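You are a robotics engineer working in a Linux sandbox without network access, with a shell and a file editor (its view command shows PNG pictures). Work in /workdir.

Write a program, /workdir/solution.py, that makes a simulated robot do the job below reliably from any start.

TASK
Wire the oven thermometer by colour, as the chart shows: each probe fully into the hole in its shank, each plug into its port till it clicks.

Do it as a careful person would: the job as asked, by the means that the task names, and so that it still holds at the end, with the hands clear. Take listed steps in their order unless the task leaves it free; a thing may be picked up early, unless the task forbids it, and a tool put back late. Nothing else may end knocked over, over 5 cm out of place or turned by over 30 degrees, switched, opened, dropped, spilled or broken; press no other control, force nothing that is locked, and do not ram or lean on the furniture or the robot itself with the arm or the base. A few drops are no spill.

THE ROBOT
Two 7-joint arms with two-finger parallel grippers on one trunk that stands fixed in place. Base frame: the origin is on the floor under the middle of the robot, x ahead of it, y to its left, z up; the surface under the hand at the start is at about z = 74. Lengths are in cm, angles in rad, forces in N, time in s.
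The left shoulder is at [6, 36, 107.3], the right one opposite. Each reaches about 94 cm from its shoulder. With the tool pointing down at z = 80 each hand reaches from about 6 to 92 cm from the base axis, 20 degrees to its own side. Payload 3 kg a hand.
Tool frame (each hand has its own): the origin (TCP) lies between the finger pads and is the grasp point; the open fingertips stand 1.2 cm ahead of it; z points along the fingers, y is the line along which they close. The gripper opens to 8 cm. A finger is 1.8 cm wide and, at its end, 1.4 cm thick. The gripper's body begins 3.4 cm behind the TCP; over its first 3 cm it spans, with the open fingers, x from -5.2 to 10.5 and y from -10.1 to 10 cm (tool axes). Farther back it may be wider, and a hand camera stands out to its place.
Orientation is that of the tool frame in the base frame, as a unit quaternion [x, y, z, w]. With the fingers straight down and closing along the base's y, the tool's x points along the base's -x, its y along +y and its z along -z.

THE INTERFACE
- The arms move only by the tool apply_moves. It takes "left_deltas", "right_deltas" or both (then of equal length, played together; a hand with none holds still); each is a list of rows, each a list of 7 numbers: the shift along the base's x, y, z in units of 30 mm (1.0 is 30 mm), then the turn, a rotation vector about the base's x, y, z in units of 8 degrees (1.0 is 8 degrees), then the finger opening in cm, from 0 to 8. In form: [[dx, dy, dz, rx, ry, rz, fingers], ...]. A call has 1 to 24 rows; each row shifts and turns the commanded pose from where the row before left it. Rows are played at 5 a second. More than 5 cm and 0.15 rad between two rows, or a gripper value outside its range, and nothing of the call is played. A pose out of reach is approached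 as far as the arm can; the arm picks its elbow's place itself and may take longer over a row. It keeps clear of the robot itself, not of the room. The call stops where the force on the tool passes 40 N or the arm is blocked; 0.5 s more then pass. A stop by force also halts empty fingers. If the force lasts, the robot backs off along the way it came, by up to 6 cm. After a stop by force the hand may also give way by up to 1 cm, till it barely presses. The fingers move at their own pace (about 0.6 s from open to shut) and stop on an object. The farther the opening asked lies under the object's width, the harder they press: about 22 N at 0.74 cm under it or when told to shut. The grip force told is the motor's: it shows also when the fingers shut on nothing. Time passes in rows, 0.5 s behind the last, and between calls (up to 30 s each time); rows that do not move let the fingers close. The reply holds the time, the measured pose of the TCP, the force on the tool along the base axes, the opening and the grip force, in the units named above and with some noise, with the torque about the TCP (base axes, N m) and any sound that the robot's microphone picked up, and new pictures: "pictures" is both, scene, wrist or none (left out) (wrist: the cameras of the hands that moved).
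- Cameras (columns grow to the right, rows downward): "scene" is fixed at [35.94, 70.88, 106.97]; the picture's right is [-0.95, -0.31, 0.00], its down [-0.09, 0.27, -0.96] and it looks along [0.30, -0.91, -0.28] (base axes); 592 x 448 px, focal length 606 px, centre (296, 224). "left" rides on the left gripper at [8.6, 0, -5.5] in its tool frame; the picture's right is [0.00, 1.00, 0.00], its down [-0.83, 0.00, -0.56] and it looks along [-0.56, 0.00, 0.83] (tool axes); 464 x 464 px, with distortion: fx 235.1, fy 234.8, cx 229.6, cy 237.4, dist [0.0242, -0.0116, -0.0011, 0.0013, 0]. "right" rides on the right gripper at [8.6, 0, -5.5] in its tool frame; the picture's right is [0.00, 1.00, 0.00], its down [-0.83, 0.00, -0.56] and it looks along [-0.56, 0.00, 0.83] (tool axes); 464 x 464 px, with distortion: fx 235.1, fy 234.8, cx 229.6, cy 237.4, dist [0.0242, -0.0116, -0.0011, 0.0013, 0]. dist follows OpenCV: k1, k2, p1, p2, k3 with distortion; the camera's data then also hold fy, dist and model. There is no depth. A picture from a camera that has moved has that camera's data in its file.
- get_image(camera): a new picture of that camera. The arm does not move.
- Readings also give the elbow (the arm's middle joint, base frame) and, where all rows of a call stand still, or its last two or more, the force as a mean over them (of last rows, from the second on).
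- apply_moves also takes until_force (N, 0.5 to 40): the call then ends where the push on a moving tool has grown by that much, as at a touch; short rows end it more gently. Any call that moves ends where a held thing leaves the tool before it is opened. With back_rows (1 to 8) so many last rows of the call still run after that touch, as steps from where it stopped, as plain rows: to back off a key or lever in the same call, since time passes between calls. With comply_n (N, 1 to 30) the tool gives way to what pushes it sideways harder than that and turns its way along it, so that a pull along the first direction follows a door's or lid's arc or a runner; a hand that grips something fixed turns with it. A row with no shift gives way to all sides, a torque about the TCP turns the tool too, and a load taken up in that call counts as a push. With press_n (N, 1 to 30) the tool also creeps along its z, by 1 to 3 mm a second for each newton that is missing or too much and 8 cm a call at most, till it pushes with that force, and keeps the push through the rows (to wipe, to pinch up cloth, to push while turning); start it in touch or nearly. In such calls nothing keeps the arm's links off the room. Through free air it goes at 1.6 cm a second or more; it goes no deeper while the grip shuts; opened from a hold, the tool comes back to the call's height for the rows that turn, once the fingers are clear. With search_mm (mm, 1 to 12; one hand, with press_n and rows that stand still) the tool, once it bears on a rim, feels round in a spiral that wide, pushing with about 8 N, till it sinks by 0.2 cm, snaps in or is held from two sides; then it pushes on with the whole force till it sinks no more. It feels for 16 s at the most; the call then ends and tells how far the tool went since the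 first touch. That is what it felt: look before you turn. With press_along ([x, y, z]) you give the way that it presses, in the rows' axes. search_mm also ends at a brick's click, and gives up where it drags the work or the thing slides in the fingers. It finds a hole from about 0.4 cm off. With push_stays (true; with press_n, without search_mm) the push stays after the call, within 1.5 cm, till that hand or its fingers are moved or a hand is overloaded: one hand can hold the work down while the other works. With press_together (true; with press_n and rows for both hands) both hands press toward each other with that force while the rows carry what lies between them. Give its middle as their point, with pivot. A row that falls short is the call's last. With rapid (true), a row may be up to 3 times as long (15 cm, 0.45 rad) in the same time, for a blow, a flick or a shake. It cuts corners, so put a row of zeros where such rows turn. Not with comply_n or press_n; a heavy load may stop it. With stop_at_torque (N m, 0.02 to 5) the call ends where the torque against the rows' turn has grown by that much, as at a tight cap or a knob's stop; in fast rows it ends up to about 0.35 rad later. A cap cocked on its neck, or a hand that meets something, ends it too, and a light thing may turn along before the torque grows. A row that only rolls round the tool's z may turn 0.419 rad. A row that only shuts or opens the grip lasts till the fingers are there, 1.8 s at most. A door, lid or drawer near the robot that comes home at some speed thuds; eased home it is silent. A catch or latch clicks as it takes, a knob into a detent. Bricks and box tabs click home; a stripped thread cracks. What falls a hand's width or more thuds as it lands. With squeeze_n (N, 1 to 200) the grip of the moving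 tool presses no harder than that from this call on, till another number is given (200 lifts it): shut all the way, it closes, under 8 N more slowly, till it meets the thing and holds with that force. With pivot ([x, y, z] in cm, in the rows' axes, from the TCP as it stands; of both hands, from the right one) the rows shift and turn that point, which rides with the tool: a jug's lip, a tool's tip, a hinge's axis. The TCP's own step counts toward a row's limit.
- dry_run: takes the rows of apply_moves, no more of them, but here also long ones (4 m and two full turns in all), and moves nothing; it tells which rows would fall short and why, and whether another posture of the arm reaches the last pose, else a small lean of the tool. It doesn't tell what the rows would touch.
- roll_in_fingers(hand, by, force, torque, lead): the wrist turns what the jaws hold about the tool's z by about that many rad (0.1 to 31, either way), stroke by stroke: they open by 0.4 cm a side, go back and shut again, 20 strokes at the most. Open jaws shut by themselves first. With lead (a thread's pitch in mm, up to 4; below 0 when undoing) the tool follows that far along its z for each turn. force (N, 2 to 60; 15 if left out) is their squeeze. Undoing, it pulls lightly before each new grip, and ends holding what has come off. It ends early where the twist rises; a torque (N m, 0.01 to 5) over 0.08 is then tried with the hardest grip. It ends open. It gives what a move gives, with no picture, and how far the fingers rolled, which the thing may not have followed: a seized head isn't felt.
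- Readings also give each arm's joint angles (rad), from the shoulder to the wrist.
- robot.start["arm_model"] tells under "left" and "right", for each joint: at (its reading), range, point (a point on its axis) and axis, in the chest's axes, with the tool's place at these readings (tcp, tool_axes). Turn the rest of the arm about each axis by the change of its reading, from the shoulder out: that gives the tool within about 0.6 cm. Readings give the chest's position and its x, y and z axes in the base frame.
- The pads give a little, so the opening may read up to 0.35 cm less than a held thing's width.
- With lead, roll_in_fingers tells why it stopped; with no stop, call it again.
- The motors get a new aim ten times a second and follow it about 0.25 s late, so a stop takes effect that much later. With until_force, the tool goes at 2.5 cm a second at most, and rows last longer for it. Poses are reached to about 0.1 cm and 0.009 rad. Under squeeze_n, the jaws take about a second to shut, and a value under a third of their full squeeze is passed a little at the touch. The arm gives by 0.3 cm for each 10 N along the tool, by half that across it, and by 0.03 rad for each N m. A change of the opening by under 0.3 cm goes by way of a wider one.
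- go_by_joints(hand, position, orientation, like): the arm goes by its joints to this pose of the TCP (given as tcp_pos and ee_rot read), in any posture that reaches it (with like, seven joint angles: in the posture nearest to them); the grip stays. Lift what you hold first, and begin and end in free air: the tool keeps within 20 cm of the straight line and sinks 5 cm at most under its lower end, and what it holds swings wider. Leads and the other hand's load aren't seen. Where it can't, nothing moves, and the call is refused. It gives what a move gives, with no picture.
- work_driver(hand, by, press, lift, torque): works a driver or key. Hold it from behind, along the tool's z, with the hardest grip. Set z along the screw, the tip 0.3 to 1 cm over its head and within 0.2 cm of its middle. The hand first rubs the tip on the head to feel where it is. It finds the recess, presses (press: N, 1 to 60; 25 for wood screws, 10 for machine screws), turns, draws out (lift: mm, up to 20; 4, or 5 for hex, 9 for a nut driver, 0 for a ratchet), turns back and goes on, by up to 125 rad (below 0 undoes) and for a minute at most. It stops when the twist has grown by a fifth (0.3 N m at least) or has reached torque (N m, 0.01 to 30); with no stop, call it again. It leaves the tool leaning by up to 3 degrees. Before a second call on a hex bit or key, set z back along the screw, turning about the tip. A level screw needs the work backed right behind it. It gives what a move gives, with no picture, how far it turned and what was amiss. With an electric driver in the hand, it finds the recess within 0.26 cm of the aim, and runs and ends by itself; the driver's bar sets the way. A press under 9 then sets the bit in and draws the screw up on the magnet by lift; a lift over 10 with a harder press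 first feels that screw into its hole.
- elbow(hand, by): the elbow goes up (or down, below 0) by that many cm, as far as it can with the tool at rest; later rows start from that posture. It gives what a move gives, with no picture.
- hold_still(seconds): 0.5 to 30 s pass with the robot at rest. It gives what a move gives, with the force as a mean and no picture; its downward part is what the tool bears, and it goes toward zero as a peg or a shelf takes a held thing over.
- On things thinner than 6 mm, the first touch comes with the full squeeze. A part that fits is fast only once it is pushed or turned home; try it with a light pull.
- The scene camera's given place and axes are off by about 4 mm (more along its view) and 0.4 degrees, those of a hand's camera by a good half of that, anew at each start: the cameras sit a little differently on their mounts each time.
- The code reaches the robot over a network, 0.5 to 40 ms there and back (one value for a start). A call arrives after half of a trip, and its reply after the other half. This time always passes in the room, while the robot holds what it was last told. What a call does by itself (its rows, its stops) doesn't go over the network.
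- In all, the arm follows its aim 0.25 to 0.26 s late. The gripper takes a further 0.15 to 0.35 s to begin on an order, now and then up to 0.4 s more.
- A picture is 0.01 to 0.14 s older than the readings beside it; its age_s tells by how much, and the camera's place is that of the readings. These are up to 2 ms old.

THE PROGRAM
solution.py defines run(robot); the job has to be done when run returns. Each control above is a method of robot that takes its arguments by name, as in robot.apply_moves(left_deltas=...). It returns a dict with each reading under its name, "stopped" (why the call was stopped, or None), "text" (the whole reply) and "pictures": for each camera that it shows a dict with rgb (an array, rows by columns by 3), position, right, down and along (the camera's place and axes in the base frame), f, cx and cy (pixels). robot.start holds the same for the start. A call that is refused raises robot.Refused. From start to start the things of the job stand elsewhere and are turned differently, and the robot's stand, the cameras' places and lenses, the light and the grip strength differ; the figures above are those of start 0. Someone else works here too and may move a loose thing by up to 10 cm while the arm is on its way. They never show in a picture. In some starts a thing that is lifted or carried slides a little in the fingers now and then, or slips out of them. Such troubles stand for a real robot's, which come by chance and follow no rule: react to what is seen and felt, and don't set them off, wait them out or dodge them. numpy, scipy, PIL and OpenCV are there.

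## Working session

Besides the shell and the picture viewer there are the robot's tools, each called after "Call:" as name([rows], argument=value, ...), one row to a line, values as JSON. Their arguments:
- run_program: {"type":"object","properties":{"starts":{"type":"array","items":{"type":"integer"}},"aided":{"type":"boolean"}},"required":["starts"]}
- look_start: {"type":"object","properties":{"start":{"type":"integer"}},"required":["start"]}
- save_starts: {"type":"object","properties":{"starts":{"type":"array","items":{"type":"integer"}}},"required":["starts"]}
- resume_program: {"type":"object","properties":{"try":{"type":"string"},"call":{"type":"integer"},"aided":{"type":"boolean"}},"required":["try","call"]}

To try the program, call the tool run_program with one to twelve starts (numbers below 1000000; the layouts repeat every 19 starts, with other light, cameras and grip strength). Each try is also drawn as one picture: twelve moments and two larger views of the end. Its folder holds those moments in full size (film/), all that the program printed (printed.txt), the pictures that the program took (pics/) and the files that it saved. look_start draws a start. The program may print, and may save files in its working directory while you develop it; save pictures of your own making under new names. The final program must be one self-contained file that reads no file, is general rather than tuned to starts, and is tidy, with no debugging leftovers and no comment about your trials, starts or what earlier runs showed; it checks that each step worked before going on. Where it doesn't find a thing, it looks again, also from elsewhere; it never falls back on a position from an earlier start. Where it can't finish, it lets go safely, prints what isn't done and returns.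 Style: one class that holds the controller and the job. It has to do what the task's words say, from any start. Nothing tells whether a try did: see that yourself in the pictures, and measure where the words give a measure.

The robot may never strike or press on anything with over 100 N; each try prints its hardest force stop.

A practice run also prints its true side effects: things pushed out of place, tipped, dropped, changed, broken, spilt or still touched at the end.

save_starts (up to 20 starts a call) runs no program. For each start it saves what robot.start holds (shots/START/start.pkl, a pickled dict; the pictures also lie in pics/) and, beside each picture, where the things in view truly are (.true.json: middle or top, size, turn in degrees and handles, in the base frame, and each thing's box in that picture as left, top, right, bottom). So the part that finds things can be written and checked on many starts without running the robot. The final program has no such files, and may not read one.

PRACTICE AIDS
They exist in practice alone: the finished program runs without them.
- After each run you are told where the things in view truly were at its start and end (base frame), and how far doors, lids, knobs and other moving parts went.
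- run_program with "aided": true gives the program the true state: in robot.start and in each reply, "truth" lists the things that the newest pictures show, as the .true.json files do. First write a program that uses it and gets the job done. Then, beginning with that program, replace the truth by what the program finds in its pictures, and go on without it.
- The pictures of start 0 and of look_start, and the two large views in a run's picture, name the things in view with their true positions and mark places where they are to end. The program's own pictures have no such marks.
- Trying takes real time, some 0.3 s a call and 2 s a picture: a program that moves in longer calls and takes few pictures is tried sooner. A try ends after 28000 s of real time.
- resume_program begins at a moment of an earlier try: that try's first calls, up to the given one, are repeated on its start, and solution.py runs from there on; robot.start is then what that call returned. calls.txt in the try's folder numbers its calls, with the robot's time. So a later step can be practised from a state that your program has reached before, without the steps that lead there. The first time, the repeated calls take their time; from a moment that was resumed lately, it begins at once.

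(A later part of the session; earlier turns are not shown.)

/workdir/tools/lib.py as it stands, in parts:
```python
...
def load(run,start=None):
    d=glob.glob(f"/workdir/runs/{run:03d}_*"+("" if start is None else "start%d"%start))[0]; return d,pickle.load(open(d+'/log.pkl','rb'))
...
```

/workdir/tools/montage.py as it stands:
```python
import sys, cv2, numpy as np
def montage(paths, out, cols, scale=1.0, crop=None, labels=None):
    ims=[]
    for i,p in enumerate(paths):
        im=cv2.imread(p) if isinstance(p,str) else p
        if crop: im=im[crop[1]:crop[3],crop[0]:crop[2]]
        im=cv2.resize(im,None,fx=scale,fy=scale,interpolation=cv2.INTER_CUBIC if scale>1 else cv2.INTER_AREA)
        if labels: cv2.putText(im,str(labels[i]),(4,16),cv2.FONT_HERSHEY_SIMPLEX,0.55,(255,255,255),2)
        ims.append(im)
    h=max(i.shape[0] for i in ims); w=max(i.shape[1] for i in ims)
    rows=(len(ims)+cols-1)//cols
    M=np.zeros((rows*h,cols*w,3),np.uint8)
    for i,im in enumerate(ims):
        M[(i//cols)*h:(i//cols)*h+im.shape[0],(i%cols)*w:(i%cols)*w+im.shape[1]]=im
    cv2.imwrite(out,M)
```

Call:
run_program(starts=[220,221,222,223,224,225,226,227,228,229,230,231])

```text
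start 220: the program ran to its end; ended at 619 s after 343 calls; force stops 0; side effects: none; picture: runs/032_start220/film.png
truly, at the start (base frame, cm): red probe lead middle [53.4, 22.8, 74.2]; red plug middle [41.7, 21.5, 74.6], turned 68.0 degrees; red probe middle [41.7, 17.2, 74.6], turned 68.0 degrees; yellow probe lead middle [68.0, 23.8, 74.2]; yellow plug middle [53.3, 25.2, 74.6], turned 92.0 degrees; yellow probe middle [55.1, 21.2, 74.6], turned 92.0 degrees; green probe lead middle [52.3, -12.4, 74.2]; green plug middle [39.4, -5.3, 74.6], turned 86.0 degrees; green probe middle [40.7, -9.4, 74.6], turned 86.0 degrees; blue probe lead middle [56.9, -34.5, 74.2]; blue plug middle [44.0, -27.3, 74.6], turned 68.0 degrees; blue probe middle [44.0, -31.6, 74.6], turned 68.0 degrees; red-tied lamb shank middle [69.1, 9.7, 77.2], turned -3.0 degrees; blue-tied lamb shank middle [67.9, -10.7, 77.2], turned -3.0 degrees; yellow-tied lamb shank middle [68.7, 2.9, 77.2], turned -3.0 degrees; oven thermometer middle [52.0, -1.1, 75.6], turned -94.0 degrees
truly, at the end (base frame, cm): red probe lead middle [59.5, 12.6, 79.9]; red plug middle [54.1, 3.3, 78.3], turned 36.0 degrees; red probe middle [65.9, 9.7, 80.6], turned 109.0 degrees; yellow probe lead middle [63.8, 3.7, 81.2]; yellow plug middle [53.9, 0.2, 78.3], turned -153.0 degrees; yellow probe middle [65.5, 3.0, 80.6], turned 111.0 degrees; green probe lead middle [61.1, -7.4, 81.7]; green plug middle [53.6, -2.8, 78.3], turned 64.0 degrees; green probe middle [65.2, -3.7, 80.6], turned 93.0 degrees; blue probe lead middle [62.9, -10.2, 81.2]; blue plug middle [53.4, -5.9, 78.3], turned 63.0 degrees; blue probe middle [64.9, -10.5, 80.6], turned 65.0 degrees; green tea towel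 middle [38.8, -54.1, 76.0], its own corners [[39.5, -39.9, 74.1], [31.2, -53.7, 74.1], [48.4, -62.7, 74.1], [42.0, -46.0, 74.3]], 23% lying open; serving tray middle [65.5, -52.5, 75.2], turned -90.0 degrees; red-tied lamb shank middle [69.0, 9.8, 77.2], turned 0.0 degrees; blue-tied lamb shank middle [68.0, -10.7, 77.2], turned -5.0 degrees
Done: all four probes and plugs are in.

start 221: the program ran to its end; ended at 580 s after 331 calls; force stops 0; side effects: none; picture: runs/032_start221/film.png
truly, at the start (base frame, cm): red probe lead middle [58.9, 29.8, 74.2]; red plug middle [44.4, 32.2, 74.6], turned 88.0 degrees; red probe middle [45.9, 28.2, 74.6], turned 88.0 degrees; yellow probe lead middle [71.9, 24.5, 74.2]; yellow plug middle [57.2, 25.7, 74.6], turned 93.0 degrees; yellow probe middle [59.0, 21.8, 74.6], turned 93.0 degrees; green probe lead middle [57.9, -5.7, 74.2]; green plug middle [45.1, 1.5, 74.6], turned 85.0 degrees; green probe middle [46.3, -2.6, 74.6], turned 85.0 degrees; blue probe lead middle [66.4, -13.9, 74.2]; blue plug middle [51.7, -14.9, 74.6], turned 121.0 degrees; blue probe middle [55.1, -17.5, 74.6], turned 121.0 degrees; red-tied lamb shank middle [74.3, 16.3, 77.2], turned 0.0 degrees; blue-tied lamb shank middle [74.3, -4.1, 77.2], turned 0.0 degrees; yellow-tied lamb shank middle [74.3, 9.5, 77.2], turned 0.0 degrees; oven thermometer middle [58.7, 4.2, 75.6], turned -82.0 degrees
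truly, at the end (base frame, cm): red probe lead middle [66.9, 17.2, 80.2]; red plug middle [60.0, 8.6, 78.3], turned -1.0 degrees; red probe middle [71.2, 16.2, 80.6], turned 113.0 degrees; yellow probe lead middle [67.6, 14.7, 81.5]; yellow plug middle [60.4, 5.6, 78.3], turned 3.0 degrees; yellow probe middle [71.2, 9.3, 80.6], turned 114.0 degrees; green probe lead middle [68.7, -0.4, 80.9]; green plug middle [60.9, 2.5, 78.3], turned 86.0 degrees; green probe middle [71.1, 2.6, 80.6], turned 95.0 degrees; blue probe lead middle [69.0, -5.9, 80.6]; blue plug middle [61.3, -0.6, 78.3], turned -123.0 degrees; blue probe middle [71.2, -4.2, 80.6], turned 66.0 degrees; green tea towel middle [43.8, -49.1, 76.0], its own corners [[44.5, -34.9, 74.1], [36.2, -48.8, 74.1], [53.3, -57.8, 74.1], [47.0, -41.0, 74.3]], 23% lying open; serving tray middle [70.5, -47.5, 75.2], turned -90.0 degrees; red-tied lamb shank middle [74.3, 16.3, 77.2], turned 0.0 degrees; blue-tied lamb shank middle [74.3, -4.1, 77.2], turned 0.0 degrees
Done: all four probes and plugs are in.

start 222: the program ran to its end; ended at 590 s after 330 calls; force stops 0; side effects: none; picture: runs/032_start222/film.png
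truly, at the start (base frame, cm): red probe lead middle [81.5, 22.8, 74.2]; red plug middle [71.0, 33.1, 74.6], turned 52.0 degrees; red probe middle [69.7, 29.0, 74.6], turned 51.0 degrees; yellow probe lead middle [70.3, 14.9, 76.0]; yellow plug middle [57.2, 20.1, 74.6], turned 73.0 degrees; yellow probe middle [57.6, 15.8, 74.6], turned 73.0 degrees; green probe lead middle [76.5, -17.3, 74.2]; green plug middle [63.8, -9.9, 74.6], turned 70.0 degrees; green probe middle [63.9, -14.2, 74.6], turned 70.0 degrees; blue probe lead middle [63.9, -33.7, 74.2]; blue plug middle [52.9, -23.9, 74.6], turned 55.0 degrees; blue probe middle [52.0, -28.1, 74.6], turned 55.0 degrees; blue-tied lamb shank middle [79.3, -9.1, 77.2], turned 0.0 degrees; oven thermometer middle [64.5, 3.2, 75.6], turned -88.0 degrees; green-tied lamb shank middle [79.3, -2.3, 77.2], turned 0.0 degrees; red tomato half middle [63.5, 45.3, 75.7], turned 90.0 degrees
truly, at the end (base frame, cm): red probe lead middle [75.6, 11.5, 81.4]; red plug middle [66.1, 8.0, 78.3], turned -92.0 degrees; red probe middle [76.0, 11.2, 80.6], turned 85.0 degrees; yellow probe lead middle [74.8, 5.3, 80.0]; yellow plug middle [66.2, 4.9, 78.3], turned -90.0 degrees; yellow probe middle [76.1, 4.4, 80.6], turned 113.0 degrees; green probe lead middle [74.1, -2.0, 80.8]; green plug middle [66.4, 1.8, 78.3], turned 61.0 degrees; green probe middle [76.2, -2.4, 80.6], turned 96.0 degrees; blue probe lead middle [73.3, -10.1, 80.2]; blue plug middle [66.5, -1.3, 78.3], turned -128.0 degrees; blue probe middle [76.1, -9.1, 80.6], turned 68.0 degrees; yellow tomato half middle [70.1, 45.3, 75.7], turned 90.0 degrees; green tea towel middle [48.8, -54.1, 76.0], its own corners [[49.5, -39.9, 74.1], [41.2, -53.7, 74.1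], [58.4, -62.7, 74.1], [52.0, -46.0, 74.3]], 23% lying open; slate board middle [73.5, 48.7, 74.3], turned -90.0 degrees; goat cheese round middle [76.8, 45.3, 75.7], turned -120.0 degrees
Done: all four probes and plugs are in.

start 223: the program ran to its end; ended at 554 s after 316 calls; force stops 0; side effects: none; picture: runs/032_start223/film.png
truly, at the start (base frame, cm): red probe lead middle [55.9, 20.6, 74.2]; red plug middle [44.9, 30.4, 74.6], turned 56.0 degrees; red probe middle [43.9, 26.2, 74.6], turned 56.0 degrees; yellow probe lead middle [63.8, 16.3, 74.3]; yellow plug middle [49.5, 18.2, 74.6], turned 82.0 degrees; yellow probe middle [50.6, 14.0, 74.6], turned 82.0 degrees; green probe lead middle [52.3, -12.2, 74.2]; green plug middle [39.0, -10.0, 74.6], turned 121.0 degrees; green probe middle [42.4, -12.6, 74.6], turned 121.0 degrees; blue probe lead middle [57.8, -30.9, 74.2]; blue plug middle [43.8, -26.4, 74.6], turned 79.0 degrees; blue probe middle [44.6, -30.6, 74.6], turned 79.0 degrees; red-tied lamb shank middle [68.2, 9.1, 77.2], turned 2.0 degrees; yellow-tied lamb shank middle [68.4, 2.3, 77.2], turned 2.0 degrees; goat cheese round middle [66.8, 45.3, 75.7], turned -120.0 degrees; yellow tomato half middle [60.1, 45.3, 75.7], turned 90.0 degrees
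truly, at the end (base frame, cm): red probe lead middle [60.8, 9.3, 79.3]; red plug middle [53.3, 4.4, 78.3], turned -152.0 degrees; red probe middle [65.0, 8.9, 80.6], turned 102.0 degrees; yellow probe lead middle [63.1, 8.1, 82.0]; yellow plug middle [53.8, 1.4, 78.3], turned -62.0 degrees; yellow probe middle [65.2, 2.2, 80.6], turned 114.0 degrees; green probe lead middle [62.4, -8.3, 81.7]; green plug middle [54.3, -1.7, 78.3], turned 152.0 degrees; green probe middle [65.4, -4.6, 80.6], turned 96.0 degrees; blue probe lead middle [64.5, -12.6, 80.2]; blue plug middle [54.9, -4.7, 78.3], turned 39.0 degrees; blue probe middle [65.6, -11.4, 80.6], turned 70.0 degrees; red tomato half middle [53.5, 45.3, 75.7], turned 90.0 degrees; yellow tomato half middle [60.1, 45.3, 75.7], turned 90.0 degrees; goat cheese round middle [66.8, 45.3, 75.7], turned -120.0 degrees; slate board middle [63.5, 48.7, 74.3], turned -90.0 degrees
Done: all four probes and plugs are in.

start 224: the program ran to its end; ended at 528 s after 290 calls; force stops 0; side effects: none; picture: runs/032_start224/film.png
truly, at the start (base frame, cm): red probe lead middle [58.1, 36.6, 74.2]; red plug middle [45.8, 44.7, 74.6], turned 64.0 degrees; red probe middle [45.5, 40.4, 74.6], turned 64.0 degrees; yellow probe lead middle [52.4, 15.7, 75.4]; yellow plug middle [40.8, 23.8, 74.6], turned 63.0 degrees; yellow probe middle [40.3, 19.5, 74.6], turned 63.0 degrees; green probe lead middle [53.7, -15.3, 74.3]; green plug middle [41.9, -6.4, 74.6], turned 62.0 degrees; green probe middle [41.4, -10.7, 74.6], turned 62.0 degrees; blue probe lead middle [54.8, -12.6, 74.3]; blue plug middle [41.3, -18.7, 74.6], turned 122.0 degrees; blue probe middle [44.9, -21.2, 74.6], turned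 118.0 degrees; blue-tied lamb shank middle [70.0, 1.6, 77.2], turned 0.0 degrees; green-tied lamb shank middle [70.0, 8.4, 77.2], turned 0.0 degrees; red-tied lamb shank middle [70.0, 22.0, 77.2], turned 0.0 degrees; red tomato half middle [53.5, 55.3, 75.7], turned 90.0 degrees
truly, at the end (base frame, cm): red probe lead middle [64.1, 24.2, 80.2]; red plug middle [56.1, 15.1, 78.3], turned -62.0 degrees; red probe middle [66.8, 21.8, 80.6], turned 102.0 degrees; yellow probe lead middle [65.1, 14.5, 79.9]; yellow plug middle [55.8, 12.0, 78.4], turned -61.0 degrees; yellow probe middle [66.9, 15.1, 80.6], turned 111.0 degrees; green probe lead middle [64.4, 7.8, 80.8]; green plug middle [55.5, 8.9, 78.4], turned 64.0 degrees; green probe middle [67.0, 8.2, 80.6], turned 95.0 degrees; blue probe lead middle [63.3, 0.9, 79.1]; blue plug middle [55.2, 5.8, 78.3], turned 40.0 degrees; blue probe middle [66.9, 1.5, 80.6], turned 71.0 degrees; red tomato half middle [53.5, 55.3, 75.7], turned 90.0 degrees; yellow tomato half middle [60.1, 55.3, 75.7], turned 90.0 degrees; yellow tomato half middle [53.5, 62.1, 75.7], turned 90.0 degrees; goat cheese round middle [66.8, 55.3, 75.7], turned -120.0 degrees
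Done: all four probes and plugs are in.

start 225: the program ran to its end; ended at 711 s after 399 calls; force stops 0; side effects: none; picture: runs/032_start225/film.png
truly, at the start (base frame, cm): red probe lead middle [80.1, 36.5, 74.2]; red plug middle [66.5, 30.9, 74.6], turned 120.0 degrees; red probe middle [69.9, 28.3, 74.6], turned 118.0 degrees; yellow probe lead middle [63.0, 23.0, 74.2]; yellow plug middle [48.6, 20.1, 74.6], turned 109.0 degrees; yellow probe middle [51.4, 16.8, 74.6], turned 109.0 degrees; green probe lead middle [69.0, -23.5, 74.3]; green plug middle [58.6, -13.0, 74.6], turned 52.0 degrees; green probe middle [57.4, -17.1, 74.6], turned 52.0 degrees; blue probe lead middle [73.6, -25.4, 74.3]; blue plug middle [59.2, -28.7, 74.6], turned 111.0 degrees; blue probe middle [62.0, -31.9, 74.6], turned 110.0 degrees; oven thermometer middle [58.5, 0.8, 75.6], turned -88.0 degrees; red-tied lamb shank middle [75.4, 10.0, 77.2], turned -3.0 degrees; red tomato half middle [58.5, 45.3, 75.7], turned 90.0 degrees; yellow tomato half middle [65.1, 45.3, 75.7], turned 90.0 degrees
truly, at the end (base frame, cm): red probe lead middle [70.7, 11.9, 80.1]; red plug middle [60.2, 5.7, 78.3], turned -35.0 degrees; red probe middle [72.3, 10.1, 80.6], turned 82.0 degrees; yellow probe lead middle [69.0, 9.0, 82.1]; yellow plug middle [60.3, 2.7, 78.3], turned -64.0 degrees; yellow probe middle [72.0, 3.2, 80.6], turned 111.0 degrees; green probe lead middle [65.6, -6.2, 79.4]; green plug middle [60.5, -0.5, 78.3], turned 151.0 degrees; green probe middle [71.5, -3.4, 80.6], turned 86.0 degrees; blue probe lead middle [67.1, -11.6, 79.2]; blue plug middle [60.7, -3.6, 78.3], turned 3.0 degrees; blue probe middle [71.3, -10.2, 80.6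], turned 84.0 degrees; red tomato half middle [58.5, 45.3, 75.7], turned 90.0 degrees; yellow tomato half middle [65.1, 45.3, 75.7], turned 90.0 degrees; yellow tomato half middle [58.5, 52.1, 75.7], turned 90.0 degrees; red tomato half middle [65.1, 52.1, 75.7], turned 90.0 degrees
Done: all four probes and plugs are in.

start 226: the program ran to its end; ended at 640 s after 372 calls; force stops 0; side effects: none; picture: runs/032_start226/film.png
truly, at the start (base frame, cm): red probe lead middle [84.1, 33.5, 74.2]; red plug middle [69.7, 34.7, 74.6], turned 86.0 degrees; red probe middle [71.0, 30.5, 74.6], turned 86.0 degrees; yellow probe lead middle [61.3, 23.9, 74.2]; yellow plug middle [48.7, 28.6, 74.6], turned 57.0 degrees; yellow probe middle [47.9, 24.4, 74.6], turned 56.0 degrees; green probe lead middle [68.3, -11.0, 74.2]; green plug middle [53.9, -8.0, 74.6], turned 86.0 degrees; green probe middle [55.2, -12.1, 74.6], turned 86.0 degrees; blue probe lead middle [60.4, -21.3, 74.2]; blue plug middle [45.8, -18.8, 74.6], turned 87.0 degrees; blue probe middle [47.3, -22.9, 74.6], turned 87.0 degrees; blue-tied lamb shank middle [74.0, -3.4, 77.2], turned -1.0 degrees; green-tied lamb shank middle [74.1, 3.4, 77.2], turned -1.0 degrees; oven thermometer middle [57.3, 7.3, 75.6], turned -92.0 degrees; red tomato half middle [58.5, 50.3, 75.7], turned 90.0 degrees
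truly, at the end (base frame, cm): red probe lead middle [70.0, 17.2, 81.2]; red plug middle [59.1, 12.0, 78.3], turned -61.0 degrees; red probe middle [71.1, 17.0, 80.6], turned 83.0 degrees; yellow probe lead middle [66.5, 15.2, 80.0]; yellow plug middle [59.1, 8.8, 78.3], turned 2.0 degrees; yellow probe middle [71.0, 10.2, 80.6], turned 112.0 degrees; green probe lead middle [68.8, -1.6, 82.1]; green plug middle [59.0, 5.7, 78.3], turned 65.0 degrees; green probe middle [70.9, 3.4, 80.6], turned 91.0 degrees; blue probe lead middle [67.0, -4.1, 79.8]; blue plug middle [59.0, 2.6, 78.3], turned -27.0 degrees; blue probe middle [70.9, -3.4, 80.6], turned 67.0 degrees; red tomato half middle [58.5, 50.3, 75.7], turned 90.0 degrees; yellow tomato half middle [65.1, 50.3, 75.7], turned 90.0 degrees; goat cheese round middle [71.8, 50.3, 75.7], turned -120.0 degrees; slate board middle [68.5, 53.7, 74.3], turned -90.0 degrees
Done: all four probes and plugs are in.

start 227: the program ran to its end; ended at 662 s after 384 calls; force stops 0; side effects: none; picture: runs/032_start227/film.png
truly, at the start (base frame, cm): red probe lead middle [81.2, 33.5, 74.2]; red plug middle [66.5, 31.6, 74.6], turned 105.0 degrees; red probe middle [69.1, 28.1, 74.6], turned 105.0 degrees; yellow probe lead middle [60.0, 16.8, 74.2]; yellow plug middle [45.6, 16.0, 74.6], turned 93.0 degrees; yellow probe middle [47.5, 12.1, 74.6], turned 93.0 degrees; green probe lead middle [59.1, -26.9, 74.3]; green plug middle [49.2, -15.9, 74.6], turned 52.0 degrees; green probe middle [48.1, -20.1, 74.6], turned 55.0 degrees; blue probe lead middle [63.6, -31.8, 74.3]; blue plug middle [49.7, -26.8, 74.6], turned 70.0 degrees; blue probe middle [50.4, -31.0, 74.6], turned 78.0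 degrees; red tomato half middle [58.5, 45.3, 75.7], turned 90.0 degrees; yellow tomato half middle [65.1, 45.3, 75.7], turned 90.0 degrees; blue-tied lamb shank middle [72.8, -10.7, 77.2], turned -1.0 degrees; yellow tomato half middle [58.5, 52.1, 75.7], turned 90.0 degrees
truly, at the end (base frame, cm): red probe lead middle [67.4, 11.0, 80.4]; red plug middle [59.0, 1.7, 78.3], turned -60.0 degrees; red probe middle [69.9, 9.6, 80.6], turned 103.0 degrees; yellow probe lead middle [67.4, 2.8, 80.9]; yellow plug middle [58.2, -1.3, 78.3], turned -57.0 degrees; yellow probe middle [69.8, 2.8, 80.6], turned 113.0 degrees; green probe lead middle [66.5, -3.9, 80.4]; green plug middle [57.5, -4.2, 78.3], turned -179.0 degrees; green probe middle [69.7, -4.0, 80.6], turned 95.0 degrees; blue probe lead middle [65.4, -12.5, 80.0]; blue plug middle [56.7, -7.3, 78.4], turned 32.0 degrees; blue probe middle [69.7, -10.8, 80.6], turned 67.0 degrees; red tomato half middle [58.5, 45.3, 75.7], turned 90.0 degrees; green tea towel middle [43.8, -54.1, 76.0], its own corners [[44.5, -39.9, 74.1], [36.2, -53.7, 74.1], [53.4, -62.7, 74.1], [47.0, -46.0, 74.3]], 23% lying open; yellow tomato half middle [65.1, 45.3, 75.7], turned 90.0 degrees; goat cheese round middle [71.8, 45.3, 75.7], turned -120.0 degrees
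Done: all four probes and plugs are in.

start 228: the program ran to its end; ended at 709 s after 392 calls; force stops 0; side effects: none; picture: runs/032_start228/film.png
truly, at the start (base frame, cm): red probe lead middle [61.5, 17.1, 74.2]; red plug middle [48.8, 21.0, 74.6], turned 59.0 degrees; red probe middle [48.1, 16.7, 74.6], turned 59.0 degrees; yellow probe lead middle [62.1, 10.3, 74.2]; yellow plug middle [48.6, 10.1, 74.6], turned 79.0 degrees; yellow probe middle [49.4, 5.9, 74.6], turned 79.0 degrees; green probe lead middle [68.5, -29.6, 74.2]; green plug middle [56.8, -20.8, 74.6], turned 60.0 degrees; green probe middle [56.2, -25.0, 74.6], turned 60.0 degrees; blue probe lead middle [59.6, -25.8, 74.5]; blue plug middle [45.6, -29.5, 74.6], turned 111.0 degrees; blue probe middle [48.5, -32.7, 74.6], turned 110.0 degrees; blue-tied lamb shank middle [73.5, -15.2, 77.2], turned -4.0 degrees; red tomato half middle [58.5, 40.3, 75.7], turned 90.0 degrees; serving tray middle [70.5, -57.5, 75.2], turned -90.0 degrees; green tea towel middle [43.8, -59.1, 76.0], its own corners [[44.5, -44.9, 74.1], [36.2, -58.7, 74.1], [53.4, -67.7, 74.1], [47.0, -51.0, 74.3]], 23% lying open
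truly, at the end (base frame, cm): red probe lead middle [66.3, 7.3, 80.2]; red plug middle [59.9, -0.9, 78.3], turned 2.0 degrees; red probe middle [71.7, 5.3, 80.6], turned 108.0 degrees; yellow probe lead middle [66.2, 1.3, 79.9]; yellow plug middle [59.6, -4.0, 78.3], turned -61.0 degrees; yellow probe middle [71.3, -1.6, 80.6], turned 109.0 degrees; green probe lead middle [70.0, -12.6, 81.6]; green plug middle [59.4, -7.1, 78.3], turned -117.0 degrees; green probe middle [70.8, -8.3, 80.6], turned 90.0 degrees; blue probe lead middle [68.3, -15.1, 79.8]; blue plug middle [59.2, -10.2, 78.3], turned -119.0 degrees; blue probe middle [71.5, -18.6, 80.4], turned 60.0 degrees; green tea towel middle [43.8, -59.1, 76.0], its own corners [[44.5, -44.9, 74.1], [36.2, -58.7, 74.1], [53.4, -67.7, 74.1], [47.0, -51.0, 74.3]], 23% lying open; serving tray middle [70.5, -57.5, 75.2], turned -90.0 degrees; blue-tied lamb shank middle [74.0, -16.7, 76.9], turned 0.0 degrees; red-tied lamb shank middle [74.7, 4.9, 77.2], turned -9.0 degrees
Not done: the blue probe snapped home, but was not seen standing at the end.

start 229: the program ran to its end; ended at 593 s after 335 calls; force stops 0; side effects: none; picture: runs/032_start229/film.png
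truly, at the start (base frame, cm): red probe lead middle [75.6, 33.9, 74.2]; red plug middle [61.8, 39.2, 74.6], turned 77.0 degrees; red probe middle [62.5, 34.9, 74.6], turned 77.0 degrees; yellow probe lead middle [78.1, 24.6, 74.2]; yellow plug middle [64.7, 29.6, 74.6], turned 67.0 degrees; yellow probe middle [64.7, 25.3, 74.6], turned 67.0 degrees; green probe lead middle [62.6, 2.4, 75.5]; green plug middle [51.7, -6.2, 74.6], turned 129.0 degrees; green probe middle [55.4, -8.3, 74.6], turned 129.0 degrees; blue probe lead middle [76.3, -16.8, 74.2]; blue plug middle [62.0, -20.3, 74.6], turned 111.0 degrees; blue probe middle [64.9, -23.5, 74.6], turned 111.0 degrees; oven thermometer middle [62.7, 7.5, 75.6], turned -84.0 degrees; red-tied lamb shank middle [79.0, 16.8, 77.2], turned -1.0 degrees; yellow-tied lamb shank middle [78.9, 10.0, 77.2], turned -1.0 degrees; red tomato half middle [63.5, 50.3, 75.7], turned 90.0 degrees
truly, at the end (base frame, cm): red probe lead middle [73.5, 19.6, 80.3]; red plug middle [64.0, 12.2, 78.3], turned -155.0 degrees; red probe middle [75.9, 16.7, 80.6], turned 93.0 degrees; yellow probe lead middle [72.7, 10.1, 81.1]; yellow plug middle [64.3, 9.1, 78.3], turned -151.0 degrees; yellow probe middle [75.8, 10.0, 80.6], turned 114.0 degrees; green probe lead middle [68.2, 7.5, 82.3]; green plug middle [64.6, 6.0, 78.3], turned 155.0 degrees; green probe middle [75.7, 3.1, 80.6], turned 93.0 degrees; blue probe lead middle [75.1, -2.8, 81.0]; blue plug middle [64.8, 2.9, 78.3], turned 61.0 degrees; blue probe middle [75.6, -3.6, 80.6], turned 81.0 degrees; red tomato half middle [63.5, 50.3, 75.7], turned 90.0 degrees; yellow tomato half middle [63.5, 57.1, 75.7], turned 90.0 degrees; yellow tomato half middle [70.1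, 50.3, 75.7], turned 90.0 degrees; green tea towel middle [48.8, -49.1, 76.0], its own corners [[49.5, -34.9, 74.1], [41.2, -48.8, 74.1], [58.3, -57.8, 74.1], [52.0, -41.0, 74.3]], 23% lying open
Done: all four probes and plugs are in.

start 230: the program ran to its end; ended at 644 s after 365 calls; force stops 0; side effects: none; picture: runs/032_start230/film.png
truly, at the start (base frame, cm): red probe lead middle [56.5, 25.4, 74.5]; red plug middle [43.8, 31.5, 74.6], turned 64.0 degrees; red probe middle [43.5, 27.2, 74.6], turned 64.0 degrees; yellow probe lead middle [68.1, 36.1, 74.2]; yellow plug middle [54.2, 31.3, 74.6], turned 116.0 degrees; yellow probe middle [57.4, 28.4, 74.6], turned 116.0 degrees; green probe lead middle [56.6, -14.3, 74.2]; green plug middle [41.9, -15.2, 74.6], turned 101.0 degrees; green probe middle [44.2, -18.8, 74.6], turned 101.0 degrees; blue probe lead middle [68.4, -24.2, 74.2]; blue plug middle [54.9, -18.1, 74.6], turned 73.0 degrees; blue probe middle [55.3, -22.4, 74.6], turned 73.0 degrees; blue-tied lamb shank middle [69.5, -4.8, 77.2], turned 1.0 degrees; green-tied lamb shank middle [69.3, 2.0, 77.2], turned 1.0 degrees; oven thermometer middle [54.5, 8.4, 75.6], turned -88.0 degrees; red-tied lamb shank middle [69.1, 15.6, 77.2], turned 1.0 degrees
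truly, at the end (base frame, cm): red probe lead middle [62.2, 19.3, 77.9]; red plug middle [56.1, 13.0, 78.3], turned -152.0 degrees; red probe middle [65.9, 20.3, 78.7], turned 156.0 degrees; yellow probe lead middle [63.5, 12.4, 81.1]; yellow plug middle [56.2, 9.9, 78.3], turned -152.0 degrees; yellow probe middle [64.6, 11.7, 80.5], turned 151.0 degrees; green probe lead middle [62.1, -2.0, 79.4]; green plug middle [56.2, 6.8, 78.3], turned -28.0 degrees; green probe middle [66.2, 1.9, 80.6], turned 96.0 degrees; blue probe lead middle [63.2, -5.4, 81.0]; blue plug middle [56.3, 3.7, 78.3], turned 160.0 degrees; blue probe middle [66.3, -4.9, 80.6], turned 80.0 degrees; red tomato half middle [53.5, 50.3, 75.7], turned 90.0 degrees; yellow tomato half middle [60.1, 50.3, 75.7], turned 90.0 degrees; yellow tomato half middle [53.5, 57.1, 75.7], turned 90.0 degrees; goat cheese round middle [66.8, 50.3, 75.7], turned -120.0 degrees
Not done: the red probe snapped home, but was not seen standing at the end; the yellow probe snapped home, but was not seen standing at the end; the yellow plug is in, but may not be fully home.

start 231: the program ran to its end; ended at 554 s after 305 calls; force stops 0; side effects: none; picture: runs/032_start231/film.png
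truly, at the start (base frame, cm): red probe lead middle [68.5, 28.4, 74.3]; red plug middle [55.9, 36.1, 74.6], turned 66.0 degrees; red probe middle [55.9, 31.6, 74.6], turned 70.0 degrees; yellow probe lead middle [59.4, 24.2, 74.3]; yellow plug middle [44.9, 21.9, 74.6], turned 105.0 degrees; yellow probe middle [47.5, 18.5, 74.6], turned 106.0 degrees; green probe lead middle [64.2, -4.0, 77.5]; green plug middle [52.1, -10.5, 74.6], turned 126.0 degrees; green probe middle [55.7, -12.8, 74.6], turned 126.0 degrees; blue probe lead middle [58.7, -22.9, 74.2]; blue plug middle [44.4, -26.5, 74.6], turned 111.0 degrees; blue probe middle [47.3, -29.6, 74.6], turned 111.0 degrees; red tomato half middle [58.5, 45.3, 75.7], turned 90.0 degrees; yellow tomato half middle [65.1, 45.3, 75.7], turned 90.0 degrees; blue-tied lamb shank middle [73.7, -10.5, 77.2], turned -5.0 degrees; goat cheese round middle [71.8, 45.3, 75.7], turned -120.0 degrees
truly, at the end (base frame, cm): red probe lead middle [64.5, 7.6, 80.5]; red plug middle [59.4, 5.8, 78.3], turned -152.0 degrees; red probe middle [72.1, 10.1, 80.6], turned 84.0 degrees; yellow probe lead middle [66.2, 5.5, 80.0]; yellow plug middle [59.7, 2.7, 78.3], turned 90.0 degrees; yellow probe middle [71.7, 3.3, 80.6], turned -72.0 degrees; green probe lead middle [68.3, 1.6, 80.9]; green plug middle [59.9, -0.3, 78.3], turned 145.0 degrees; green probe middle [71.1, -3.5, 80.6], turned 90.0 degrees; blue probe lead middle [68.6, -12.1, 79.9]; blue plug middle [60.2, -3.5, 78.3], turned 62.0 degrees; blue probe middle [70.6, -10.2, 80.6], turned 64.0 degrees; red tomato half middle [58.5, 45.3, 75.7], turned 90.0 degrees; yellow tomato half middle [65.1, 45.3, 75.7], turned 90.0 degrees; goat cheese round middle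 [71.8, 45.3, 75.7], turned -120.0 degrees; green tea towel middle [43.8, -54.1, 76.0], its own corners [[44.5, -39.9, 74.1], [36.2, -53.7, 74.1], [53.4, -62.7, 74.1], [47.0, -46.0, 74.3]], 23% lying open
Done: all four probes and plugs are in.
```

View /workdir/runs/032_start228/film.png

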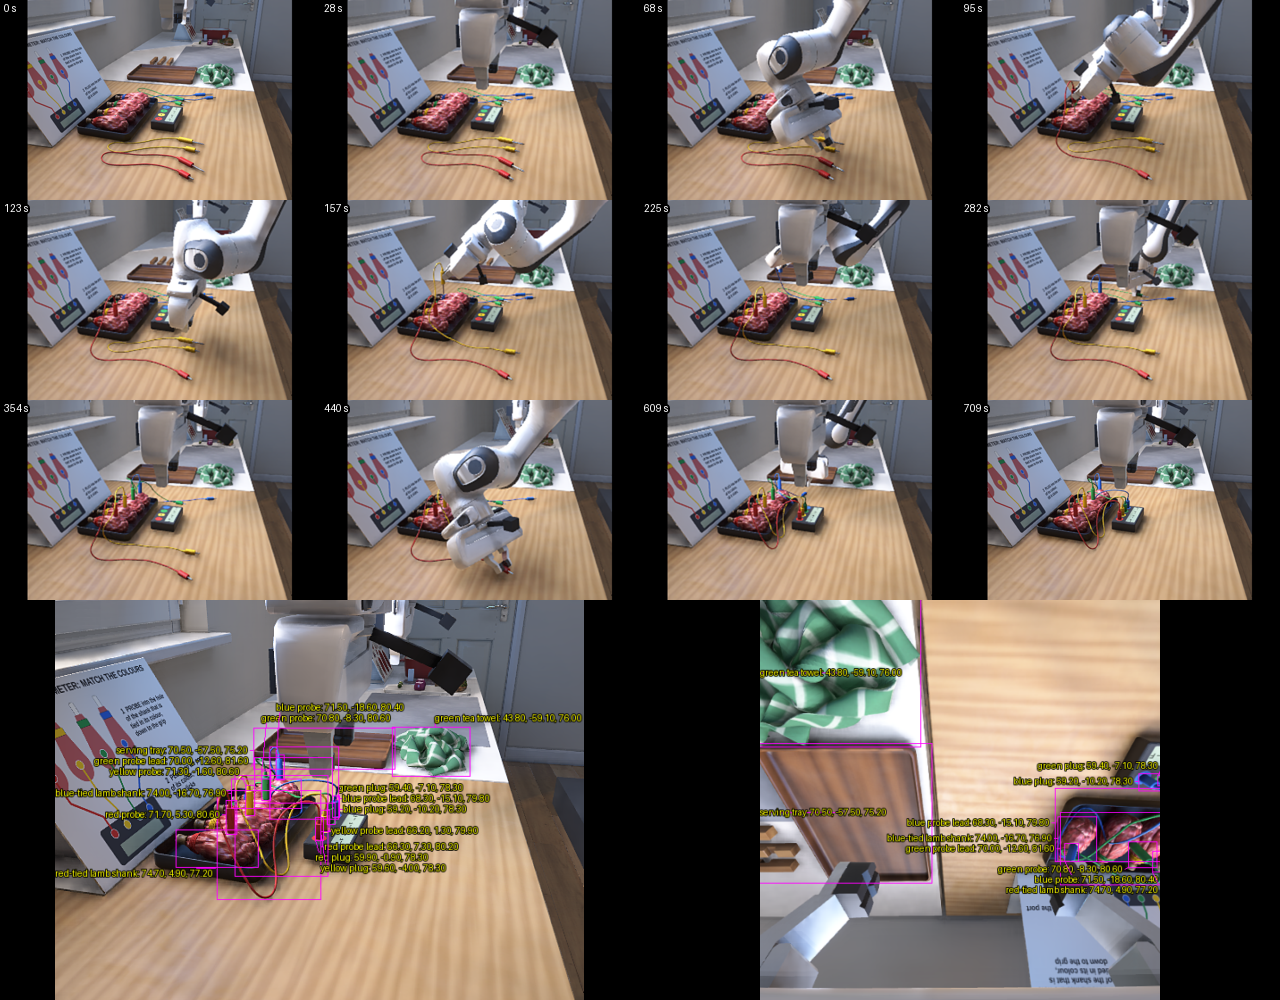

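View /workdir/runs/032_start230/film.png

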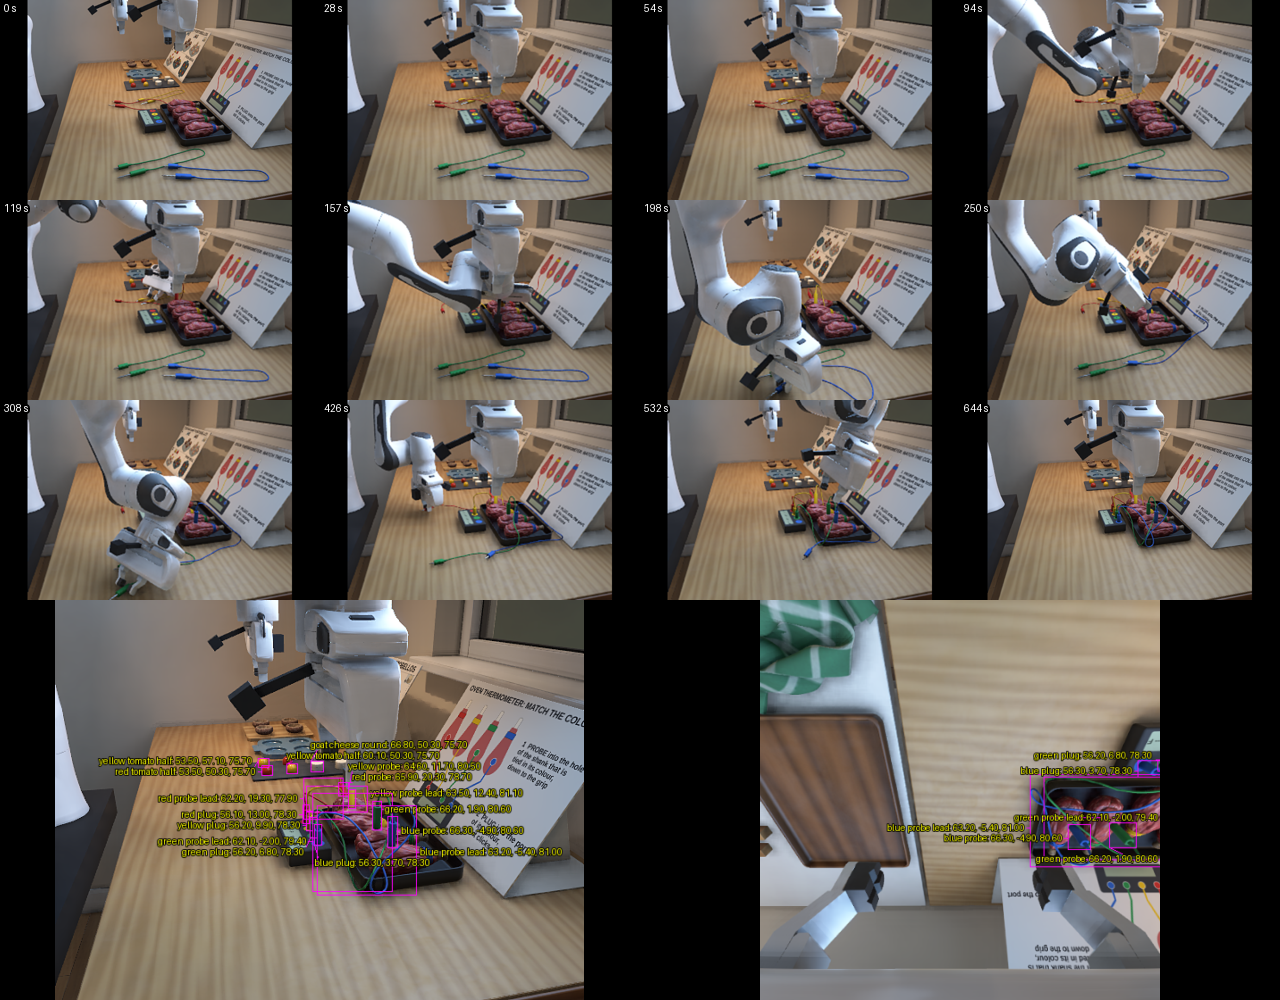

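```bash
cd /workdir; ls runs/032_start228/pics | wc -l; ls runs/032_start228/pics | head -8; ls runs/032_start228/film; cat runs/032_start228/pics/$(ls runs/032_start228/pics | grep json | sed -n 20p)
```

```text
166
000_left.json
000_left.png
000_right.json
000_right.png
000_scene.json
000_scene.png
004_left.json
004_left.png
00_0s.png
01_28s.png
02_68s.png
03_95s.png
04_123s.png
05_157s.png
06_225s.png
07_282s.png
08_354s.png
09_440s.png
10_609s.png
11_709s.png
{"position": [61.54, 1.82, 88.31], "right": [-0.3083, 0.9513, -0.0002], "down": [0.1829, 0.0595, 0.9813], "along": [0.9336, 0.3025, -0.1924], "f": 235.1, "cx": 229.6, "cy": 237.4, "fy": 234.8, "dist": [0.0242, -0.0116, -0.0011, 0.0013, 0], "model": "radial", "age_s": 0.138}
```

```bash
cd /workdir && cat > tools/pics.py <<'E'
# pics.py RUN START LO HI [cols] [size]: the program's own pictures of a try (also of the final build)
import sys,glob,os,cv2
sys.path.insert(0,'/workdir/tools')
from montage import montage
r,s,lo,hi=map(int,sys.argv[1:5]); cols=int(sys.argv[5]) if len(sys.argv)>5 else 6; size=int(sys.argv[6]) if len(sys.argv)>6 else 250
F=[f for f in sorted(glob.glob(f'/workdir/runs/{r:03d}_start{s}/pics/*.png')) if lo<=int(os.path.basename(f)[:3])<=hi]
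montage([cv2.resize(cv2.imread(f)[::-1,::-1],(size,size),interpolation=cv2.INTER_AREA) for f in F],'/workdir/view/a.png',cols,1.0,None,labels=[os.path.basename(f)[:5] for f in F])
print(len(F))
E
ls runs/032_start228/pics | grep png | tr '\n' ' ' | sed 's/.png//g'; python3 tools/pics.py 32 228 150 392 8 200
```

```text
000_left 000_right 000_scene 004_left 006_left 009_left 011_left 014_left 016_left 020_right 023_right 025_right 028_right 030_right 033_right 037_left 040_left 042_left 049_left 055_left 059_right 075_left 078_left 080_left 095_left 100_left 107_left 110_right 126_right 128_right 130_right 132_right 138_right 144_right 147_left 157_right 161_left 174_right 176_right 178_right 192_right 197_right 203_right 206_left 217_right 220_left 234_left 236_left 238_left 240_left 253_left 259_left 263_left 266_right 279_left 281_left 283_left 288_left 293_left 296_right 310_right 312_right 314_right 316_right 329_right 342_right 355_right 360_right 365_right 368_left 381_right 383_right 396_right 401_right 405_right 409_left 421_right 424_left 428_right 431_left 434_right 437_left 439_left 37
```

View /workdir/view/a.png

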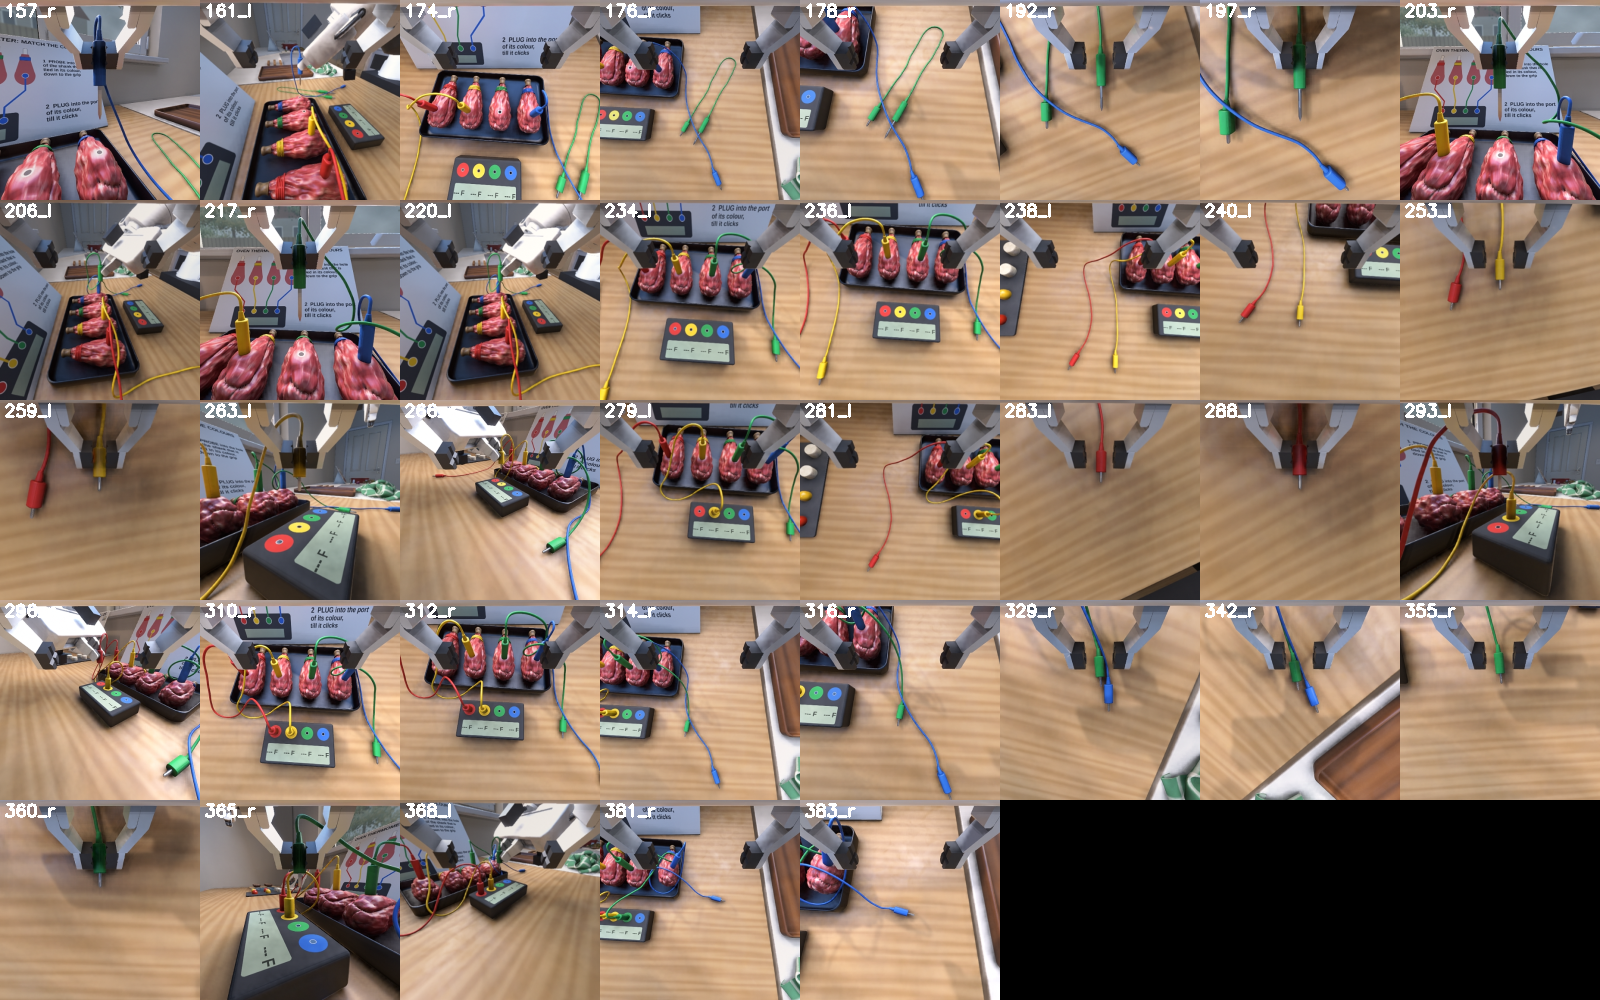

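```bash
cd /workdir && python3 tools/pics.py 32 228 310 383 4 400 && cp view/a.png view/b.png && python3 - <<'E'
import json,glob,os
for f in sorted(glob.glob('/workdir/runs/032_start228/pics/3[1-8]*.json')):
    j=json.load(open(f)); print(os.path.basename(f),j['position'],j['along'])
E
ls runs/032_start230/pics | grep png | tr '\n' ' ' | sed 's/.png//g'; python3 tools/pics.py 32 230 36 345 9 180
```

```text
12
310_right.json [58.99, -6.09, 98.51] [0.3466, 0.0028, -0.938]
312_right.json [56.96, -7.34, 98.78] [0.2452, -0.0077, -0.9694]
314_right.json [58.11, -25.07, 102.73] [0.2079, 0.0015, -0.9781]
316_right.json [54.87, -21.54, 94.43] [0.212, 0.0024, -0.9773]
329_right.json [56.78, -29.34, 89.44] [-0.1812, -0.0521, -0.9821]
342_right.json [62.58, -34.36, 89.45] [-0.1276, -0.135, -0.9826]
355_right.json [53.48, -24.71, 89.49] [-0.1872, 0.012, -0.9823]
360_right.json [54.03, -24.96, 85.44] [-0.1897, -0.0038, -0.9819]
365_right.json [54.89, -17.03, 82.08] [0.4568, 0.8698, -0.1866]
368_left.json [44.65, 12.64, 88.44] [0.5147, -0.6761, -0.5272]
381_right.json [58.19, -25.05, 102.9] [0.2134, 0.0031, -0.977]
383_right.json [62.39, -29.12, 94.46] [0.2126, -0.0055, -0.9771]
000_left 000_right 000_scene 004_left 006_left 009_left 011_left 014_left 016_left 020_right 023_right 025_right 028_right 030_right 033_right 037_left 040_left 042_left 049_left 055_left 059_right 074_left 077_left 079_left 085_left 091_left 094_right 099_left 103_left 118_right 120_right 122_right 125_right 127_right 129_right 143_right 145_right 148_right 162_right 167_right 173_right 176_left 187_right 190_right 192_right 205_right 211_right 216_right 220_left 235_left 237_left 239_left 242_left 247_left 251_left 255_right 269_left 271_left 273_left 287_left 292_left 298_left 301_right 316_right 318_right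 320_right 322_right 327_right 333_right 336_left 348_right 350_right 352_right 354_right 367_right 372_right 376_right 379_left 391_right 394_left 397_right 400_left 404_right 407_left 409_left 411_left 55
```

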